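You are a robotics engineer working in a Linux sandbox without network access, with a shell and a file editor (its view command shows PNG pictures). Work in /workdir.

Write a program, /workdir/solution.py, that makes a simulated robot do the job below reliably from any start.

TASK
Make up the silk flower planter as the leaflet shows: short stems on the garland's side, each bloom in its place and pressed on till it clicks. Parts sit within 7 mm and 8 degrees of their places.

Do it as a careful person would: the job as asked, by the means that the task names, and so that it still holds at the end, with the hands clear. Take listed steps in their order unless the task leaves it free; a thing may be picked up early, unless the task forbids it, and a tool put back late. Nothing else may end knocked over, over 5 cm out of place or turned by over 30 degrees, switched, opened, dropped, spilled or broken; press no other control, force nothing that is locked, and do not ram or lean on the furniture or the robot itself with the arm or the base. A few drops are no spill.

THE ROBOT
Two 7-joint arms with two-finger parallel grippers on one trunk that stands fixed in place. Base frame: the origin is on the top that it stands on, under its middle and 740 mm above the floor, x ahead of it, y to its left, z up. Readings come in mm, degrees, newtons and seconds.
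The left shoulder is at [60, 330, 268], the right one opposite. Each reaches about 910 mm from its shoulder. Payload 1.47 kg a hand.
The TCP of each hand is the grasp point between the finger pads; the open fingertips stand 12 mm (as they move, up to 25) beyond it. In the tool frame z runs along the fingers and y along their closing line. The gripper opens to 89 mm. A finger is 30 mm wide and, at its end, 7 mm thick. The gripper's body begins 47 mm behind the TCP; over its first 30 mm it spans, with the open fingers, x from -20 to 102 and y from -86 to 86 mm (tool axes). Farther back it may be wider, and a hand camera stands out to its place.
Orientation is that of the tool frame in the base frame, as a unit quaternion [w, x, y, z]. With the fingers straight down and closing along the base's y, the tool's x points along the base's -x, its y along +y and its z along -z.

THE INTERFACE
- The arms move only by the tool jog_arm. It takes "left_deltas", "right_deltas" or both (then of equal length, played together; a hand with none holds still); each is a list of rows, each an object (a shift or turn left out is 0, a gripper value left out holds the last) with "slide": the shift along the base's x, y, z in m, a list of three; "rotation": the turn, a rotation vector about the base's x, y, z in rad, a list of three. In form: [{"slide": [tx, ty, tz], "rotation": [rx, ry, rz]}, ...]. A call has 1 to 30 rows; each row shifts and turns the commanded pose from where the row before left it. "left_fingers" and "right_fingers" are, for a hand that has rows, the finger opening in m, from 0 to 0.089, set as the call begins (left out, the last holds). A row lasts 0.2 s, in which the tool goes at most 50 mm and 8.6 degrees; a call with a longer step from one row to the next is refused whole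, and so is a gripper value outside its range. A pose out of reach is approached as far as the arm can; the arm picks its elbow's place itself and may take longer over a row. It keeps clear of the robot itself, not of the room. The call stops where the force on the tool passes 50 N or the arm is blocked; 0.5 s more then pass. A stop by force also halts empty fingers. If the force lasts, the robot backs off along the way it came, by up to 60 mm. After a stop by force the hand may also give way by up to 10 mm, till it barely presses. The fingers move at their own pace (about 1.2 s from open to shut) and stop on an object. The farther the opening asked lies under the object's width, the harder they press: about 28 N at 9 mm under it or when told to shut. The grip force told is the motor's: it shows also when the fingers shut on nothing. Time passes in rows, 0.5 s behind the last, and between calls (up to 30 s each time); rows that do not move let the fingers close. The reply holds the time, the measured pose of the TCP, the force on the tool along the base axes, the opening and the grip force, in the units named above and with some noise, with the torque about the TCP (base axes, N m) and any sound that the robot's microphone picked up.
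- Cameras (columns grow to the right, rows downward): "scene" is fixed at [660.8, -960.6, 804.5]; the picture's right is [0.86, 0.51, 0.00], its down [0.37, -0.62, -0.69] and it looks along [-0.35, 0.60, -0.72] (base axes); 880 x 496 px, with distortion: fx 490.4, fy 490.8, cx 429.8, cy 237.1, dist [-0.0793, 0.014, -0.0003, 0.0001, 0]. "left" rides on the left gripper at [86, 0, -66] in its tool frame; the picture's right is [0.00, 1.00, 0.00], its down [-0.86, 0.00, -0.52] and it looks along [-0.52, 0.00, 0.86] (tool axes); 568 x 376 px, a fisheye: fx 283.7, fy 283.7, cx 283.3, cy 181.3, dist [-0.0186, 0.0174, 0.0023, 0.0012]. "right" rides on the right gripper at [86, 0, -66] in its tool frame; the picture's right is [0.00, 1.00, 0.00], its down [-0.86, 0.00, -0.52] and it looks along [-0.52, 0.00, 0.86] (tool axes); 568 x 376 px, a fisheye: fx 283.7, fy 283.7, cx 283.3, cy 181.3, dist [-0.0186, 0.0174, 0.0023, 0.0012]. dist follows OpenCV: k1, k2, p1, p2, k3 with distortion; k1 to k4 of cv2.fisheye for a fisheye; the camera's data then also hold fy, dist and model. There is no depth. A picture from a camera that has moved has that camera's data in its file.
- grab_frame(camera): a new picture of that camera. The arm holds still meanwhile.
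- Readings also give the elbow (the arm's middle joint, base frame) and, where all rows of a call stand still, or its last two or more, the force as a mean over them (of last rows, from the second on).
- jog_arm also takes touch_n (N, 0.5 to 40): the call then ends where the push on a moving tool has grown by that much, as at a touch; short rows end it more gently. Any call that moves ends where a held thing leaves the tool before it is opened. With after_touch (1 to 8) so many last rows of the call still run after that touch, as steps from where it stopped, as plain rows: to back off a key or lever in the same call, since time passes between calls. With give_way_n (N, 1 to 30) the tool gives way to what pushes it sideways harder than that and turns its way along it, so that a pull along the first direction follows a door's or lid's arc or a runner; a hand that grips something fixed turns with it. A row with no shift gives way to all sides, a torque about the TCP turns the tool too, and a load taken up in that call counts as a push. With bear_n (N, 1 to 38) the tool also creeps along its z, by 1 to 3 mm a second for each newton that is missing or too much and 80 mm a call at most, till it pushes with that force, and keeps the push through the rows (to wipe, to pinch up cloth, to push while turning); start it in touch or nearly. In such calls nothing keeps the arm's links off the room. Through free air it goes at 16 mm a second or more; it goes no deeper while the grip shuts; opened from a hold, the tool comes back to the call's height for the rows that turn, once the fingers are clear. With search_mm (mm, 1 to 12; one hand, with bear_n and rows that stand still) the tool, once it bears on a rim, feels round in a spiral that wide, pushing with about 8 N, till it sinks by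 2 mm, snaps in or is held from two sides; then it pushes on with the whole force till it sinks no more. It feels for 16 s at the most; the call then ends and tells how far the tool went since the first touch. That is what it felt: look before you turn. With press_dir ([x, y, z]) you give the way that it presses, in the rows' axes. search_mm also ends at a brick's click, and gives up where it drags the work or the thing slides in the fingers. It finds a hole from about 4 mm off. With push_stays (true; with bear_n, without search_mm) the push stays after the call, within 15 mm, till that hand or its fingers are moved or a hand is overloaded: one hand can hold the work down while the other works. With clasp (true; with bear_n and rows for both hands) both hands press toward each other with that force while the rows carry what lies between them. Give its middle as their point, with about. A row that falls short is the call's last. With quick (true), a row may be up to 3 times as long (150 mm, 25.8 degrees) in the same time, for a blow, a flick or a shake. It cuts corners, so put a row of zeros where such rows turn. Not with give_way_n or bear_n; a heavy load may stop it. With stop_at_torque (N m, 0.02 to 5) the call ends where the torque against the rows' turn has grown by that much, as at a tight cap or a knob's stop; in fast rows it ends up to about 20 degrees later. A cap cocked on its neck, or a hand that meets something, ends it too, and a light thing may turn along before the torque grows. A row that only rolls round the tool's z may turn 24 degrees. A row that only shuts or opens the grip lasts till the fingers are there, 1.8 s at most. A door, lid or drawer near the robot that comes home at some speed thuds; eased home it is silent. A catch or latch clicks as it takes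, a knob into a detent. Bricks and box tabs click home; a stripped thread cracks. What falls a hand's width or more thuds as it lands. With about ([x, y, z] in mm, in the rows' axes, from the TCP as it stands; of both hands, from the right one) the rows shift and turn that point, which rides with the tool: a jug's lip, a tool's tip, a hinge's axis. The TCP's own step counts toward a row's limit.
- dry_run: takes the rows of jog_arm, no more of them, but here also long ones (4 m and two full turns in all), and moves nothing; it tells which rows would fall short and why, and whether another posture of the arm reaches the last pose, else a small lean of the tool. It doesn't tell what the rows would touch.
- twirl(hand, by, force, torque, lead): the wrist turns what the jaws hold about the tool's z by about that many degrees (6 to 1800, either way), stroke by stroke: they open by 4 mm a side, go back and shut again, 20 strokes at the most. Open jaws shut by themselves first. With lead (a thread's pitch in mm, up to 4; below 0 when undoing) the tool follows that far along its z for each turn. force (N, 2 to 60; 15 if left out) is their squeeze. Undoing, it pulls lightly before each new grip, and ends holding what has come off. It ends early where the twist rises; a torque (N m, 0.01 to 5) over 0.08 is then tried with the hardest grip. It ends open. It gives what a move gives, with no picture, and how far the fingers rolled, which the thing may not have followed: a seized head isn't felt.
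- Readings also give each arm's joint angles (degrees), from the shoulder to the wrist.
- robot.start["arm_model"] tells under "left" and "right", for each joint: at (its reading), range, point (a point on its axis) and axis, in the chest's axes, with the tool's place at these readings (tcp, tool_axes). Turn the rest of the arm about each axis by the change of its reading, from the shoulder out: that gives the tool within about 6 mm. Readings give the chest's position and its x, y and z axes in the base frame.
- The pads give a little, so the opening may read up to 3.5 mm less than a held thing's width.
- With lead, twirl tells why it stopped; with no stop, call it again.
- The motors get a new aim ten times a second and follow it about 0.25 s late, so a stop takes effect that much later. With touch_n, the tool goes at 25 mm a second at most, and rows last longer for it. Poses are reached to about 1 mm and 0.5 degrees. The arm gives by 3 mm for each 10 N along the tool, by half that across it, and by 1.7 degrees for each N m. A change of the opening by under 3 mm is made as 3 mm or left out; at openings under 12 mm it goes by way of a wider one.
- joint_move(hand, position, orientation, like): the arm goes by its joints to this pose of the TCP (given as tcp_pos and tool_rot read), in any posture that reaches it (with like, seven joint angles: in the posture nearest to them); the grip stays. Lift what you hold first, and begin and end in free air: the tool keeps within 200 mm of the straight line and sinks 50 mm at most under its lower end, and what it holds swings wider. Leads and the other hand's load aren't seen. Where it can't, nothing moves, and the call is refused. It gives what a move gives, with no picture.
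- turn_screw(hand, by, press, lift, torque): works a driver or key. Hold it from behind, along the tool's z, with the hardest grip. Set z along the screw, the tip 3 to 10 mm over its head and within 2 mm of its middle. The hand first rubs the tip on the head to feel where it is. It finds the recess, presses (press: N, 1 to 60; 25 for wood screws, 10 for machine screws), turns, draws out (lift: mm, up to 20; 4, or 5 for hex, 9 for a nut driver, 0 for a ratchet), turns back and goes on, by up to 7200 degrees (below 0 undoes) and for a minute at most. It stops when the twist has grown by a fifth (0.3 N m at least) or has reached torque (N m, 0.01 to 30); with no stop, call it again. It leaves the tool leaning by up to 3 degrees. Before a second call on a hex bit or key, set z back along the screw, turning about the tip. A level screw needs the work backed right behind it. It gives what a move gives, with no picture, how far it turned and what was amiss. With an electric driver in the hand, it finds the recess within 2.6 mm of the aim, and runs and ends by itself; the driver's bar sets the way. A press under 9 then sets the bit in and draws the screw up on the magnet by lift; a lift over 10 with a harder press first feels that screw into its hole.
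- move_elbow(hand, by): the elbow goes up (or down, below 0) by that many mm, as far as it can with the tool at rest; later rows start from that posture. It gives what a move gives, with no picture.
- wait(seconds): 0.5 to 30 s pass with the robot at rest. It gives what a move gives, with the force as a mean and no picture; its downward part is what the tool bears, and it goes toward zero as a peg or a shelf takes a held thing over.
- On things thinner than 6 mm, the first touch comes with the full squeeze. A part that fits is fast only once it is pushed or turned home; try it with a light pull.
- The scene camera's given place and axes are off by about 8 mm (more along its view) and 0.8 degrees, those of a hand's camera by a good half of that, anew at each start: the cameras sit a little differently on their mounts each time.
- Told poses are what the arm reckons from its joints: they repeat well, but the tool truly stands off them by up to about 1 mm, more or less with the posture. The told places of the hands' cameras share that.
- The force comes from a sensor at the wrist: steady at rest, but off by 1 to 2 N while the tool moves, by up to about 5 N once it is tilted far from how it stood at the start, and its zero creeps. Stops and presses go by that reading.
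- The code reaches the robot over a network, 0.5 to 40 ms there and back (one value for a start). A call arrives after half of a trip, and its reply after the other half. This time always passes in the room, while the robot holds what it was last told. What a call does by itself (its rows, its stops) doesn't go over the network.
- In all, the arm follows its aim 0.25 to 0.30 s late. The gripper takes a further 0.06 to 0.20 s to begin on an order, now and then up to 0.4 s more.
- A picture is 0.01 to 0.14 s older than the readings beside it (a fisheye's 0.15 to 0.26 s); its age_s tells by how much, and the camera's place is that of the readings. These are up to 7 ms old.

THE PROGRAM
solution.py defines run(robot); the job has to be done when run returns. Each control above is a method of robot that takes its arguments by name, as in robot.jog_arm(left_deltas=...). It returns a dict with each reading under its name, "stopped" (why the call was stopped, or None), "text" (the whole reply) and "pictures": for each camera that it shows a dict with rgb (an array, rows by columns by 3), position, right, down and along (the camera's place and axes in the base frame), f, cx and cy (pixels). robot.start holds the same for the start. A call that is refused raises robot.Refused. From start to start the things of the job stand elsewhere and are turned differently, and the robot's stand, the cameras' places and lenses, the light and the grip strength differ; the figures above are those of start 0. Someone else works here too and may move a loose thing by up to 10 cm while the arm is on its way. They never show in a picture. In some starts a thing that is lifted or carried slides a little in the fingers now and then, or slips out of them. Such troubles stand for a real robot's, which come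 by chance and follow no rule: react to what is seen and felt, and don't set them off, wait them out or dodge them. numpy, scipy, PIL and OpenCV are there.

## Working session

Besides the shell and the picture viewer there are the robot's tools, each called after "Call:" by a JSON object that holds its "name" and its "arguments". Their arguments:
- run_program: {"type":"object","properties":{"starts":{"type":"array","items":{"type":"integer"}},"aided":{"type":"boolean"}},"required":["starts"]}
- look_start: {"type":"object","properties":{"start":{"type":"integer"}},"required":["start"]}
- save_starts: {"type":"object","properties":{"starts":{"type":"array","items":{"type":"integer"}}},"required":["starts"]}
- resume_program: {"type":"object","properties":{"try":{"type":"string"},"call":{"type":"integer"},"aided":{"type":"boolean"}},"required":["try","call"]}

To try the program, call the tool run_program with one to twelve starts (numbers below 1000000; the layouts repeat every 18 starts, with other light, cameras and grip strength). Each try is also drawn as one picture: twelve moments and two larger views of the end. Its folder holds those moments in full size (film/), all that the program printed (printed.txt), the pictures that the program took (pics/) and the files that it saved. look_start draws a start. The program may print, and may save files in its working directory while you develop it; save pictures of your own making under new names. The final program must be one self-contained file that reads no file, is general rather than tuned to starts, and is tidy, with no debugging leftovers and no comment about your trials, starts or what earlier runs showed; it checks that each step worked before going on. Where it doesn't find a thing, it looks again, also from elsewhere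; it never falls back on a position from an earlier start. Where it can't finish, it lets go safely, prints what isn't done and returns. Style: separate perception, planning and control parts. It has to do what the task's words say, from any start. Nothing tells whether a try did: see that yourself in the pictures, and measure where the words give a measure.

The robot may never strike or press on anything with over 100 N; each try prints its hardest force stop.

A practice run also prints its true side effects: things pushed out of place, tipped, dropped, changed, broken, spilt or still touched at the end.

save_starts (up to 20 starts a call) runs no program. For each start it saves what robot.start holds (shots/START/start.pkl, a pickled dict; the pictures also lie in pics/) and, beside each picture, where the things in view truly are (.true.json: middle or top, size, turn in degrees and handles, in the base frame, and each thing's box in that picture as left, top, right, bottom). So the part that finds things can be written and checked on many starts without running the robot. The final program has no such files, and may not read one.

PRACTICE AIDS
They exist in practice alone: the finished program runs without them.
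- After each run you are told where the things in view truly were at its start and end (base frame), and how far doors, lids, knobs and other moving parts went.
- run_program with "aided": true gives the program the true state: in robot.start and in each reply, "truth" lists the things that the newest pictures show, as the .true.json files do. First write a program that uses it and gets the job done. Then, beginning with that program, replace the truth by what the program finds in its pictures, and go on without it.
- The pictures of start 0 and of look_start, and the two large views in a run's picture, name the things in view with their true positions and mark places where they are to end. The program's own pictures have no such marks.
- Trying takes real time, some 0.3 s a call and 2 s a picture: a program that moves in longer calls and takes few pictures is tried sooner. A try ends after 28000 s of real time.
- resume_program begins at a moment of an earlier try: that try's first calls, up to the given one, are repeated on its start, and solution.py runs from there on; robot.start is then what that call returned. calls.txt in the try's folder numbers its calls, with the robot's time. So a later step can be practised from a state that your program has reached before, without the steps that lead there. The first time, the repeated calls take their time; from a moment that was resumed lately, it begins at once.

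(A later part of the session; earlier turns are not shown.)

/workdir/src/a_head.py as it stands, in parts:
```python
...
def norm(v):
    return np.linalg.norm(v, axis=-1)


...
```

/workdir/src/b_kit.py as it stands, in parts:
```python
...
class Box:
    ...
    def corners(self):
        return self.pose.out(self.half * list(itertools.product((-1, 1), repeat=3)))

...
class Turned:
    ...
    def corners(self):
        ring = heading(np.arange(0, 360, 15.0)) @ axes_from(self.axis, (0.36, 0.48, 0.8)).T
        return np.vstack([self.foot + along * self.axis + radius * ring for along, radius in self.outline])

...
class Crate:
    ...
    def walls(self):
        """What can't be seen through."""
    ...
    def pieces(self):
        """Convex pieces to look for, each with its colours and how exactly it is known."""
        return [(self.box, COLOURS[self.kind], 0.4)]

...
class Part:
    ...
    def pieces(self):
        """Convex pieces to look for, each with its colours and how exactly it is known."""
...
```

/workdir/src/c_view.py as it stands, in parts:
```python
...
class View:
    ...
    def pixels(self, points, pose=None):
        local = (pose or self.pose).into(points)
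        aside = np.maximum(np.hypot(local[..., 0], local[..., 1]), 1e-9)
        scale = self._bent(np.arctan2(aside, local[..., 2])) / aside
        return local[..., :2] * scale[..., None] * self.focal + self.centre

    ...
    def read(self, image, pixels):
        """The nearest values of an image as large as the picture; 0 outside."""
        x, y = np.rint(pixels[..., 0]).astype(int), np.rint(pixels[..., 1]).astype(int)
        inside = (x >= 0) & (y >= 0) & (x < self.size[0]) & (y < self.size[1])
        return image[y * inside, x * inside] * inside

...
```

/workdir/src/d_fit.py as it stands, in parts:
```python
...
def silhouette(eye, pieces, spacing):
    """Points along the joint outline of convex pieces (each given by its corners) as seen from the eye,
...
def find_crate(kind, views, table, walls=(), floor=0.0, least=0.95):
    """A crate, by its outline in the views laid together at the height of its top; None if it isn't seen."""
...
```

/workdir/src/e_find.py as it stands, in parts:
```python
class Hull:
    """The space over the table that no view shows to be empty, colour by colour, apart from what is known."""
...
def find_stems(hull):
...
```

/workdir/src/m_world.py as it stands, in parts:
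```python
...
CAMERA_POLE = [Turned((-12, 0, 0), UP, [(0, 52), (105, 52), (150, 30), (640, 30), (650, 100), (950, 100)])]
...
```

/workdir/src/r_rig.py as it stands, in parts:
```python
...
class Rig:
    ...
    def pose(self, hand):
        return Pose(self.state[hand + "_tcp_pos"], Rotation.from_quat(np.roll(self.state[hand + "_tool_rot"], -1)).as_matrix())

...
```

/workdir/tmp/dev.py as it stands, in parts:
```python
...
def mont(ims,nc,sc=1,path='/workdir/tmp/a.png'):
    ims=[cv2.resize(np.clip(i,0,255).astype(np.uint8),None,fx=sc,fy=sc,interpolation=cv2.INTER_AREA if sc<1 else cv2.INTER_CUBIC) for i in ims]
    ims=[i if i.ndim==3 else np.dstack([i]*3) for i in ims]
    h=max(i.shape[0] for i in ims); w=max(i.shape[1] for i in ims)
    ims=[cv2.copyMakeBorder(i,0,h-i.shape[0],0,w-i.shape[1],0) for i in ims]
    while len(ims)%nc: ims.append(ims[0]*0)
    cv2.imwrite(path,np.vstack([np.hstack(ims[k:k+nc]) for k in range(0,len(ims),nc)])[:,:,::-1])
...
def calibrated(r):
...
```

```bash
cd /workdir; cat >> tmp/dev.py <<'EOF'
def overlay(v,things,sc=2,box=None,gain=None):
    im=v.rgb*(gain or min(2.2,235/np.percentile(v.rgb,98)))
    im=cv2.resize(np.clip(im,0,255).astype(np.uint8),None,fx=sc,fy=sc,interpolation=cv2.INTER_CUBIC)
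    for t in things:
        P,N,k=silhouette(v.pose.p,[s.corners() for s,_,_ in t.pieces()],4 if isinstance(t,Crate) else 1.5)
        for x,y in (v.pixels(P)+0.5)*sc-0.5:
            if 0<=x<im.shape[1]-1 and 0<=y<im.shape[0]-1: im[int(y+.5),int(x+.5)]=(255,0,255)
    if box is not None:
        c=((v.pixels(box[0])+.5)*sc).astype(int); h=box[1]; im=cv2.copyMakeBorder(im,2*h,2*h,2*h,2*h,0); c=np.clip(c,-h,[im.shape[1]-3*h,im.shape[0]-3*h])
        im=im[c[1]+h:c[1]+3*h,c[0]+h:c[0]+3*h]
    return im
EOF
cat > tmp/t7.py <<'EOF'
exec(open('/workdir/tmp/dev.py').read())
ims=[]
for r,c in (('015_start5',(534,435,30)),('015_start14',(225,-415,10))):
    rig,V,T,table,h=calibrated(r); C=[v for v in V if v.tag in('survey','calib')]
    crates=[h]
    for k in ('leaflet','planter','block','board'):
        x=find_crate(k,C,table,[w for x in crates for w in x.walls()],least=0.3)
        if x: crates.append(x)
    H=Hull(C,table,crates,CAMERA_POLE); stems=find_stems(H)
    c=np.array(c,float); vs=[v for v in C if 0<v.pixels(c)[0]<568 and 0<v.pixels(c)[1]<376]
    for v in sorted(vs,key=lambda v:norm(v.pose.p-c))[:8]: ims.append(overlay(v,crates+stems,2,(c,200)))
mont(ims,4,1.1)
EOF
python tmp/t7.py
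```

```text
(no output)
```

View /workdir/tmp/a.png

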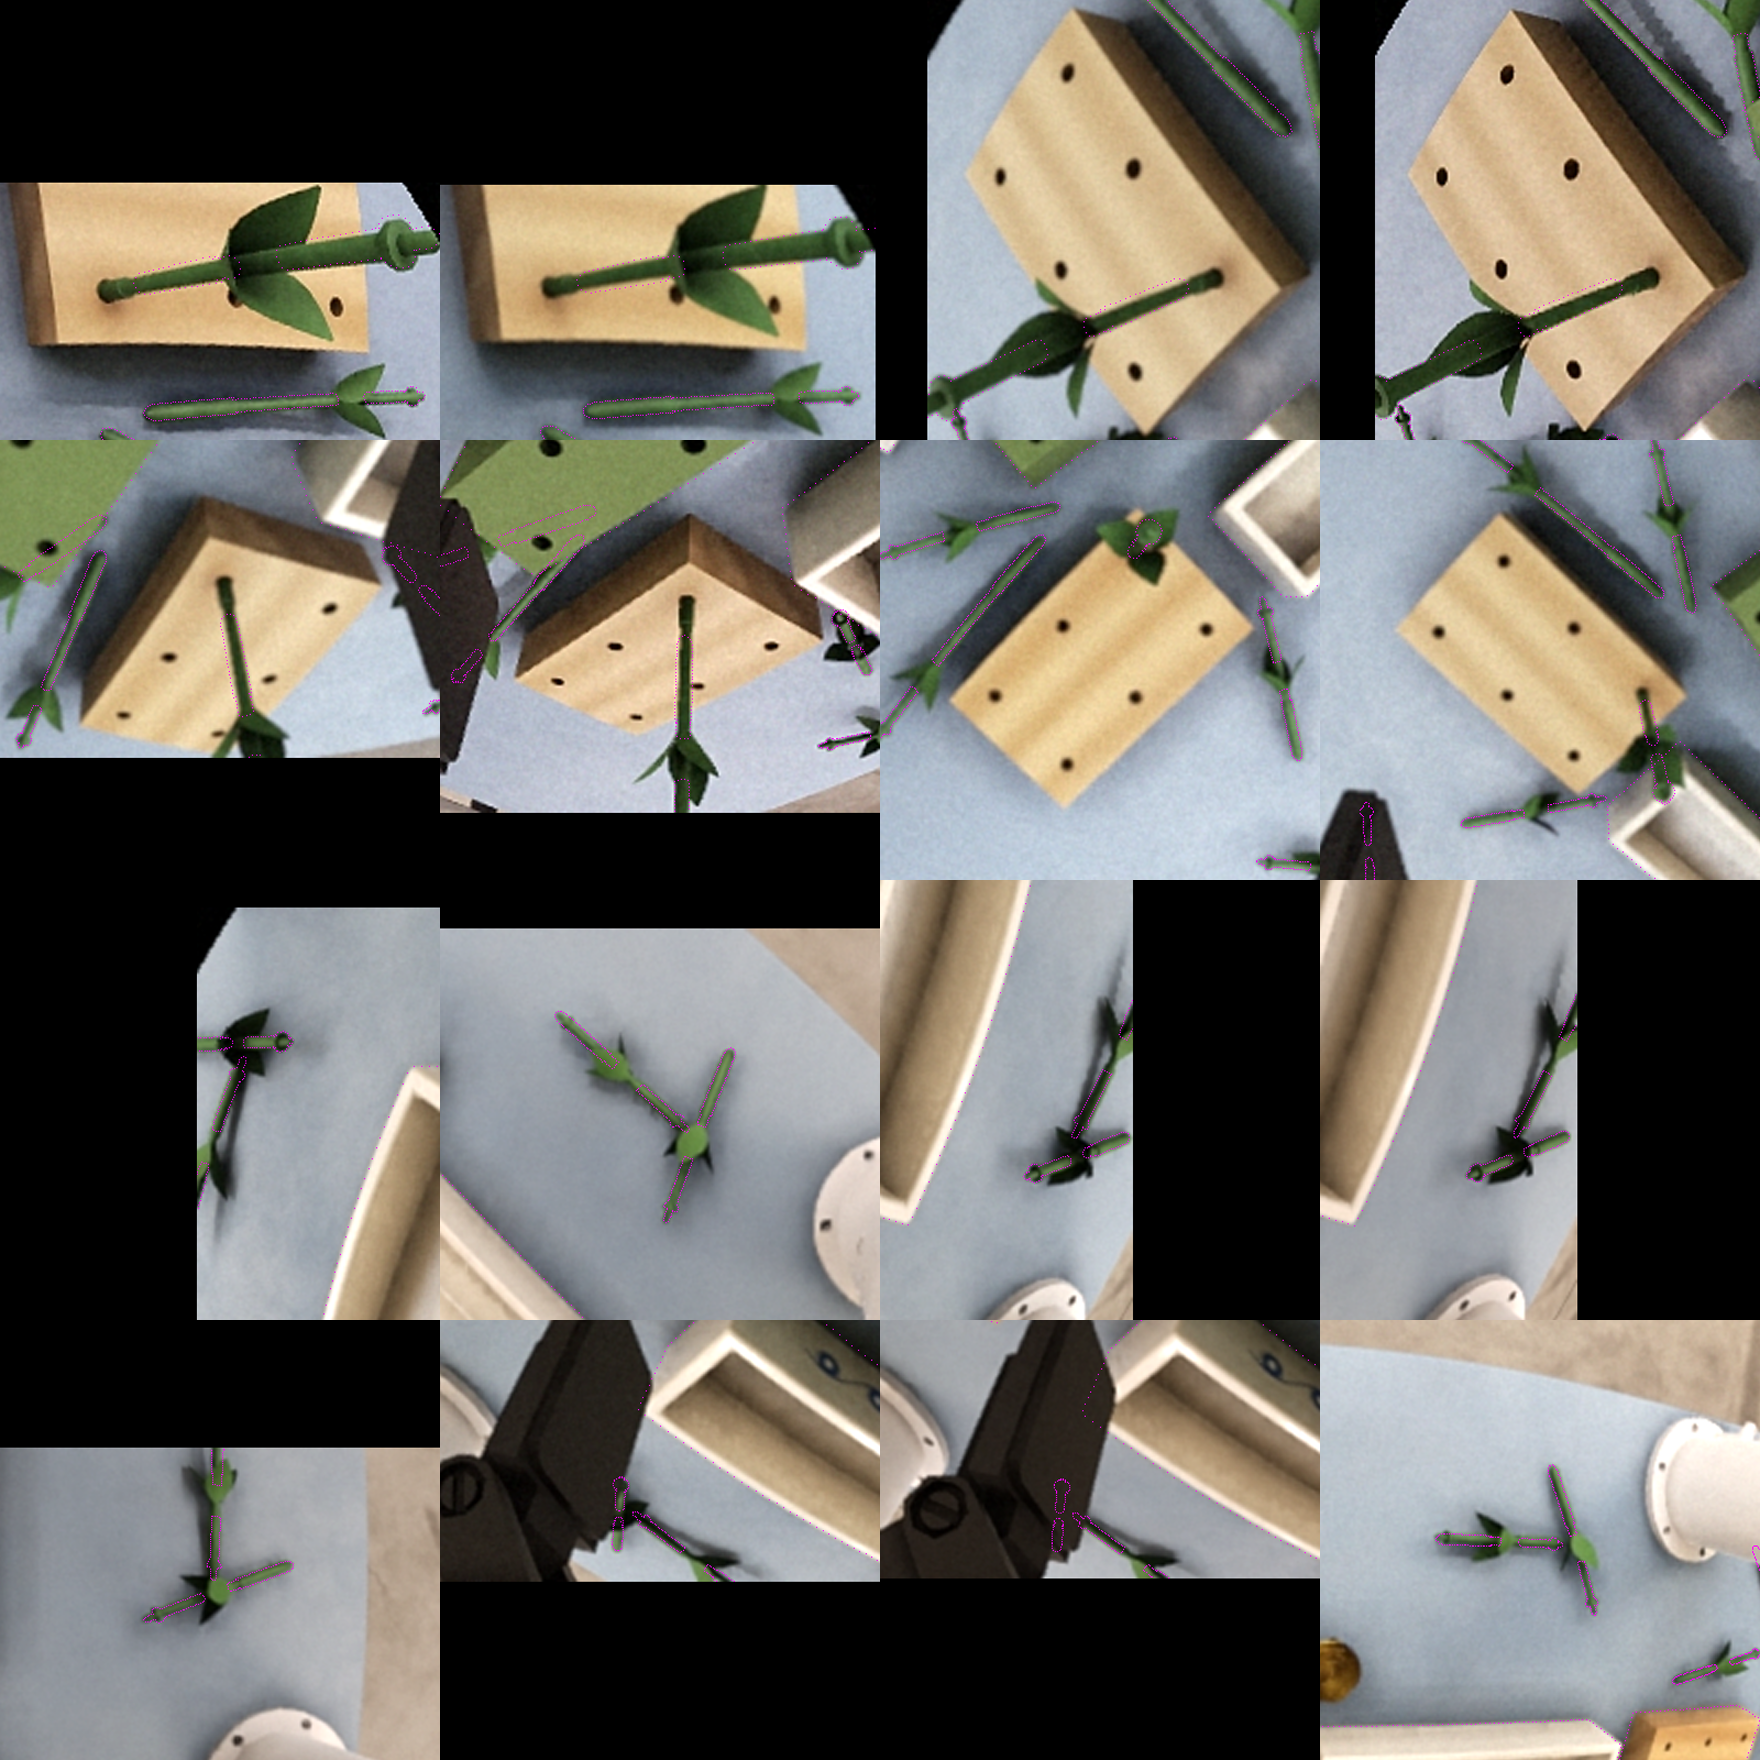

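```bash
cd /workdir && ls -la . src tmp && wc -l src/*.py && cat build.sh && cat src/a_head.py src/b_kit.py
```

```text
.:
total 84
drwxr-xr-x  9 agent agent  4096 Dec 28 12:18 .
drwxr-xr-x 22 root  root   4096 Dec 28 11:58 ..
drwxr-xr-x  2 agent agent  4096 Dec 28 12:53 __pycache__
-rwxr-xr-x  1 agent agent    83 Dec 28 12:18 build.sh
drwxr-xr-x  2 agent agent  4096 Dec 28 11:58 pics
drwxr-xr-x 21 agent agent  4096 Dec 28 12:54 runs
drwxr-xr-x 38 agent agent  4096 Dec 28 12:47 shots
-rw-r--r--  1 agent agent 43490 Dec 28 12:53 solution.py
drwxr-xr-x  2 agent agent  4096 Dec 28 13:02 src
drwxr-xr-x  3 agent agent  4096 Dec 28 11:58 start0
drwxr-xr-x  2 agent agent  4096 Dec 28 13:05 tmp

src:
total 88
drwxr-xr-x 2 agent agent  4096 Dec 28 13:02 .
drwxr-xr-x 9 agent agent  4096 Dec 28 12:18 ..
-rw-r--r-- 1 agent agent  3404 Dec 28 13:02 a_head.py
-rw-r--r-- 1 agent agent  8626 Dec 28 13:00 b_kit.py
-rw-r--r-- 1 agent agent  7719 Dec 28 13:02 c_view.py
-rw-r--r-- 1 agent agent 11593 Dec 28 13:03 d_fit.py
-rw-r--r-- 1 agent agent  5814 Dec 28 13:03 e_find.py
-rw-r--r-- 1 agent agent  3350 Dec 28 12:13 k_kin.py
-rw-r--r-- 1 agent agent  2205 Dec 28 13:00 l_body.py
-rw-r--r-- 1 agent agent  5623 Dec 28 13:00 m_world.py
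-rw-r--r-- 1 agent agent  5338 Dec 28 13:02 n_route.py
-rw-r--r-- 1 agent agent  3251 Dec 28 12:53 o_look.py
-rw-r--r-- 1 agent agent  5003 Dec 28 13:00 r_rig.py

tmp:
total 13776
drwxr-xr-x 2 agent agent    4096 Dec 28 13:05 .
drwxr-xr-x 9 agent agent    4096 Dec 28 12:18 ..
-rw-r--r-- 1 agent agent 3172408 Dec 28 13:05 a.png
-rw-r--r-- 1 agent agent    1469 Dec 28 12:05 cam.py
-rw-r--r-- 1 agent agent    5123 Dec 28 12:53 col1.py
-rw-r--r-- 1 agent agent    3907 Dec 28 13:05 dev.py
-rw-r--r-- 1 agent agent    1564 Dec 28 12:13 e1.py
-rw-r--r-- 1 agent agent    3976 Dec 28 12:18 e2.py
-rw-r--r-- 1 agent agent    2570 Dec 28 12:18 e2b.py
-rw-r--r-- 1 agent agent    1027 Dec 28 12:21 e2c.py
-rw-r--r-- 1 agent agent    1189 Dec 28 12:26 e2d.py
-rw-r--r-- 1 agent agent     903 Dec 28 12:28 e2e.py
-rw-r--r-- 1 agent agent    1801 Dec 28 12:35 e2f.py
-rw-r--r-- 1 agent agent     677 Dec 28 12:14 g.py
-rw-r--r-- 1 agent agent    1014 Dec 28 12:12 kin0.py
-rw-r--r-- 1 agent agent     450 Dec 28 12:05 leaf.py
-rw-r--r-- 1 agent agent    2151 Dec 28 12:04 lib0.py
-rw-r--r-- 1 agent agent 3897967 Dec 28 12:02 m0.png
-rw-r--r-- 1 agent agent 3362573 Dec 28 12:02 m1.png
-rw-r--r-- 1 agent agent 3541715 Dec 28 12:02 m2.png
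-rw-r--r-- 1 agent agent    1315 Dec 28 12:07 meas.py
-rw-r--r-- 1 agent agent    1458 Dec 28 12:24 model.py
-rw-r--r-- 1 agent agent     640 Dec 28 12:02 mont.py
-rw-r--r-- 1 agent agent     790 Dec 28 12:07 mp.py
-rw-r--r-- 1 agent agent    2146 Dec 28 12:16 ov.py
-rw-r--r-- 1 agent agent     861 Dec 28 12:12 room.py
-rw-r--r-- 1 agent agent     402 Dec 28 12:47 t1.py
-rw-r--r-- 1 agent agent     331 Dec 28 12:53 t2.py
-rw-r--r-- 1 agent agent    1339 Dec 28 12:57 t3.py
-rw-r--r-- 1 agent agent    1222 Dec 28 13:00 t4.py
-rw-r--r-- 1 agent agent     487 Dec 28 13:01 t5.py
-rw-r--r-- 1 agent agent     801 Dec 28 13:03 t6.py
-rw-r--r-- 1 agent agent     654 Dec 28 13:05 t7.py
-rw-r--r-- 1 agent agent     575 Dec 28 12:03 tr.py
  115 src/a_head.py
  210 src/b_kit.py
  157 src/c_view.py
  218 src/d_fit.py
  110 src/e_find.py
   67 src/k_kin.py
   46 src/l_body.py
  108 src/m_world.py
  127 src/n_route.py
   67 src/o_look.py
  112 src/r_rig.py
 1337 total
#!/bin/bash
cd /workdir; cat "$@" > solution.py; python3 -m py_compile solution.py
"""Make up the silk flower planter with a two-armed robot.

Units are mm, degrees and newtons; places are in the base frame unless said otherwise.
The file has four parts: geometry, perception, planning and control.
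"""
import itertools
from dataclasses import dataclass, field

import cv2
import numpy as np
from scipy import ndimage, optimize
from scipy.spatial.distance import cdist
from scipy.spatial.transform import Rotation

UP = np.array([0.0, 0.0, 1.0])
HANDS = ("left", "right")
RANDOM = np.random.default_rng(0)


class Trouble(Exception):
    """A step did not work out; the text says what was seen or felt."""


# ======================================================================================
# Geometry
# ======================================================================================

def unit(v):
    v = np.asarray(v, float)
    return v / np.maximum(np.linalg.norm(v, axis=-1, keepdims=True), 1e-12)


def norm(v):
    return np.linalg.norm(v, axis=-1)


def heading(degrees):
    """The level unit vector at this angle from the base's x."""
    a = np.radians(degrees)
    return np.stack([np.cos(a), np.sin(a), np.zeros_like(a)], -1)


def bearing(v):
    return np.degrees(np.arctan2(v[1], v[0]))


def level(v):
    return np.asarray(v, float) * [1.0, 1.0, 0.0]


def turn(axis, degrees):
    return Rotation.from_rotvec(unit(axis) * np.radians(degrees)).as_matrix()


def angle_between(a, b):
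    return np.degrees(np.arccos(np.clip(np.sum(unit(a) * unit(b), -1), -1, 1)))


def turn_between(a, b):
    """The smallest turn that takes direction a to direction b."""
    return turn(np.cross(a, b), angle_between(a, b))


def axes_from(z, x):
    """Right-handed axes (as columns) with this z, and x as near to the given one as can be."""
    z = unit(z)
    x = unit(np.asarray(x, float) - z * np.dot(x, z))
    return np.column_stack([x, np.cross(z, x), z])


class Pose:
    """A rigid placement: origin p and axes R (as columns)."""

    def __init__(self, p=(0, 0, 0), R=np.eye(3)):
        self.p, self.R = np.array(p, float), np.array(R, float)

    def __mul__(self, other):
        return Pose(self.p + self.R @ other.p, self.R @ other.R)

    def inverse(self):
        return Pose(-self.R.T @ self.p, self.R.T)

    def out(self, points):
        """From this frame to its parent."""
        return np.asarray(points, float) @ self.R.T + self.p

    def into(self, points):
        """From the parent to this frame."""
        return (np.asarray(points, float) - self.p) @ self.R

    def shifted(self, shift):
        return Pose(self.p + shift, self.R)

    def turned(self, R, about):
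        return Pose(about + R @ (self.p - about), R @ self.R)

    def gap(self, other):
        """Distance and angle to another pose."""
        angle = Rotation.from_matrix(other.R @ self.R.T).magnitude()
        return norm(other.p - self.p), np.degrees(angle)

    def toward(self, other, share):
        spin = Rotation.from_matrix(other.R @ self.R.T).as_rotvec()
        return Pose(self.p + share * (other.p - self.p),
                    Rotation.from_rotvec(share * spin).as_matrix() @ self.R)

    def nudged(self, six):
        """Shifted (mm) and turned (degrees) by six small numbers in its own axes."""
        return self * Pose(six[:3], Rotation.from_rotvec(np.radians(six[3:])).as_matrix())


def upright(p, yaw):
    return Pose(p, turn(UP, yaw))


# The kit. Boxes are length, width and height; their frame stands under their middle, x along them.
SIZES = {"planter": (270.0, 76.0, 52.0), "holder": (250.0, 56.0, 62.0), "block": (170.0, 104.0, 36.0),
         "board": (190.0, 125.0, 10.0)}
PLANTER_WALL = 8.0
PLANTER_FLOOR = 8.0
HOLES = np.array([(x, -16.0 * (-1) ** i, SIZES["holder"][2]) for i, x in enumerate(np.linspace(-105, 105, 6))])
HOLE_DEPTH = 45.0
LEAFLET = np.array([420.0, 297.0])
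LEAFLET_LEAN = 27.0
STEM_LENGTH = {"long": 179.0, "short": 124.0}
STEM_FOOT = 48.0
PIN = 9.0
BLOOM_HEIGHT = 40.0
BLOOM_WIDTH = 44.0
SOCKET = [(0, 5.5), (9, 5.5)]
PETALS = [(10, 7), (13, 13), (19, 19), (26, 21.5), (34, 21), (40, 14)]

# Colour classes, one bit each. A pixel with none shows nothing that can be told.
TABLE, WHITE, WOOD, OLIVE, GREEN, RED, YELLOW, PURPLE = (1 << bit for bit in range(8))
COLOURS = {"planter": WHITE | WOOD, "holder": OLIVE | GREEN, "block": WOOD, "board": WOOD, "leaflet": 255 ^ TABLE,
           "long": GREEN | OLIVE, "short": GREEN | OLIVE, "red": RED, "white": WHITE, "yellow": YELLOW, "purple": PURPLE}


class Box:
    def __init__(self, pose, low, high):
        low, high = np.array(low, float), np.array(high, float)
        self.pose, self.half = pose * Pose((low + high) / 2), (high - low) / 2
        reach = np.abs(self.pose.R) @ self.half
        self.bounds = self.pose.p - reach, self.pose.p + reach

    @classmethod
    def standing(cls, pose, size):
        return cls(pose, (-size[0] / 2, -size[1] / 2, 0), (size[0] / 2, size[1] / 2, size[2]))

    def corners(self):
        return self.pose.out(self.half * list(itertools.product((-1, 1), repeat=3)))

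    def distance(self, points):
        over = np.abs(self.pose.into(points)) - self.half
        return norm(np.maximum(over, 0)) + np.minimum(over.max(-1), 0)

    def crossed(self, eye, points):
        """Where the lines of sight to the points enter the box, as shares of their lengths; infinite if never."""
        start = self.pose.into(eye)
        run = self.pose.into(points) - start + 1e-9
        a, b = (-self.half - start) / run, (self.half - start) / run
        enter, leave = np.minimum(a, b).max(-1), np.maximum(a, b).min(-1)
        return np.where((enter < leave) & (leave > 0), enter, np.inf)


class Turned:
    """A solid of revolution, given by its radius along its axis."""

    def __init__(self, foot, axis, outline):
        self.foot, self.axis, self.outline = np.array(foot, float), unit(axis), np.array(outline, float)
        ends = self.foot + np.outer(self.outline[[0, -1], 0], self.axis)
        radius = self.outline[:, 1].max()
        self.bounds = ends.min(0) - radius, ends.max(0) + radius

    def corners(self):
        ring = heading(np.arange(0, 360, 15.0)) @ axes_from(self.axis, (0.36, 0.48, 0.8)).T
        return np.vstack([self.foot + along * self.axis + radius * ring for along, radius in self.outline])

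    def distance(self, points):
        along = (points - self.foot) @ self.axis
        flat = np.stack([along, norm(points - self.foot - along[:, None] * self.axis)], -1)
        rim = np.vstack([self.outline[0] * [1, 0], self.outline, self.outline[-1] * [1, 0]])
        start, run = rim[:-1], np.diff(rim, axis=0)
        offset = flat[:, None] - start
        share = np.clip((offset * run).sum(-1) / np.maximum((run * run).sum(-1), 1e-9), 0, 1)
        gap = norm(offset - share[..., None] * run).min(1)
        inside = flat[:, 1] < np.interp(along, *self.outline.T, left=-1, right=-1)
        return np.where(inside, -gap, gap)


class Balls:
    def __init__(self, spheres):
        self.centres, self.radii = spheres[:, :3], spheres[:, 3]
        self.bounds = (self.centres - self.radii[:, None]).min(0), (self.centres + self.radii[:, None]).max(0)

    def distance(self, points):
        return (cdist(points, self.centres) - self.radii).min(1)


def beads(*corners, spacing=0.7):
    """Spheres (x, y, z, radius) strung along a line of such spheres."""
    corners = np.array(corners, float)
    strung = [corners[:1]]
    for a, b in zip(corners, corners[1:]):
        count = int(np.ceil(norm(b[:3] - a[:3]) / (spacing * (a[3] + b[3]) / 2)))
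        strung.append(np.linspace(a, b, count + 1)[1:])
    return np.vstack(strung)


@dataclass(eq=False)
class Crate:
    """The planter, the holder, a wooden rack, or the leaflet (its frame is under its front edge, y to its back)."""
    kind: str
    pose: Pose

    @property
    def middle(self):
        return self.box.pose.p

    @property
    def box(self):
        if self.kind == "leaflet":
            return Box.standing(self.pose * Pose(R=turn((1, 0, 0), -LEAFLET_LEAN)), (LEAFLET[0], 2, LEAFLET[1]))
        return Box.standing(self.pose, SIZES[self.kind])

    def walls(self):
        """What can't be seen through."""
        if self.kind != "planter":
            return [self.box]
        x, y, z = np.array(SIZES["planter"]) * [0.5, 0.5, 1]
        return [Box(self.pose, low, high) for low, high in (
            ((-x, -y, 0), (x, PLANTER_WALL - y, z)), ((-x, y - PLANTER_WALL, 0), (x, y, z)),
            ((-x, -y, 0), (PLANTER_WALL - x, y, z)), ((x - PLANTER_WALL, -y, 0), (x, y, z)),
            ((-x, -y, 0), (x, y, PLANTER_FLOOR)))]

    def solids(self):
        """What can't be moved through: that takes in the board's pegs and the leaflet's stand."""
        if self.kind == "board":
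            return [self.box] + [Turned(self.pose.out((x, y, 0)), UP, [(0, 7), (15, 7), (15.1, 3), (23, 3)])
                                 for x in (-55, 0, 55) for y in (-30, 30)]
        if self.kind == "leaflet":
            return [Box(self.box.pose, -self.box.half - 4, self.box.half + [4, 150, 4])]
        return self.walls()

    def pieces(self):
        """Convex pieces to look for, each with its colours and how exactly it is known."""
        return [(self.box, COLOURS[self.kind], 0.4)]

    def spheres(self):
        length, width, height = SIZES[self.kind]
        end, side = length / 2 - 12, width / 2 - 12
        return np.vstack([beads((-end, y, z, 16), (end, y, z, 16), spacing=1.4) for y in (-side, side)
                          for z in (13, height - 13)]) @ pad4(self.pose.R).T + [*self.pose.p, 0]

    def placed(self, pose):
        return Crate(self.kind, pose * self.pose)


def pad4(R):
    return np.block([[R, np.zeros((3, 1))], [np.zeros((1, 3)), 1]])


@dataclass(eq=False)
class Part:
    """A stem or a bloom: where its lower end is and which way it points from there."""
    kind: str
    foot: np.ndarray
    axis: np.ndarray

    @property
    def is_stem(self):
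        return self.kind in STEM_LENGTH

    @property
    def length(self):
        return STEM_LENGTH.get(self.kind, BLOOM_HEIGHT)

    @property
    def tip(self):
        return self.at(self.length)

    @property
    def middle(self):
        return self.at(self.length / 2 if self.is_stem else 27.0)

    @property
    def lean(self):
        return angle_between(self.axis, UP)

    def at(self, along):
        return self.foot + np.multiply.outer(along, self.axis)

    def _turned(self, outline):
        return Turned(self.foot, self.axis, outline)

    def leaves(self):
        return self._turned([(self.length - 70, 3), (self.length - 42, 22), (self.length - 39, 22)])

    def solids(self):
        if not self.is_stem:
            return [self._turned(SOCKET + PETALS)]
        end = self.length
        return [self._turned([(0, 4), (STEM_FOOT, 4), (STEM_FOOT + 1, 3), (end - 15, 3), (end - 12, 5), (end - PIN, 5),
                              (end - PIN + 0.1, 2), (end, 2)]), self.leaves()]

    def pieces(self):
        """Convex pieces to look for, each with its colours and how exactly it is known."""
        if not self.is_stem:
            return [(self._turned(PETALS), COLOURS[self.kind], 1.2), (self._turned(SOCKET), GREEN | OLIVE, 0.4)]
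        end = self.length
        outlines = [[(0, 1.5), (2, 3), (5, 3.8), (STEM_FOOT, 3.8)], [(STEM_FOOT, 3), (end - 68, 3)],
                    [(end - 45, 3), (end - 14, 3)], [(end - 14, 3), (end - 11, 5), (end - PIN, 5)],
                    [(end - PIN, 2), (end - 2, 2), (end, 0.8)]]
        return [(self._turned(outline), GREEN | OLIVE, 0.25) for outline in outlines]

    def spheres(self):
        if self.is_stem:
            return np.vstack([beads((*self.at(4.0), 4), (*self.at(self.length - 4), 4), spacing=2),
                              [(*self.at(self.length - 48), 20)]])
        return np.array([(*self.at(5.5), 5.5), (*self.at(27.0), 22)])

    def placed(self, pose):
        return Part(self.kind, pose.out(self.foot), pose.R @ self.axis)
```

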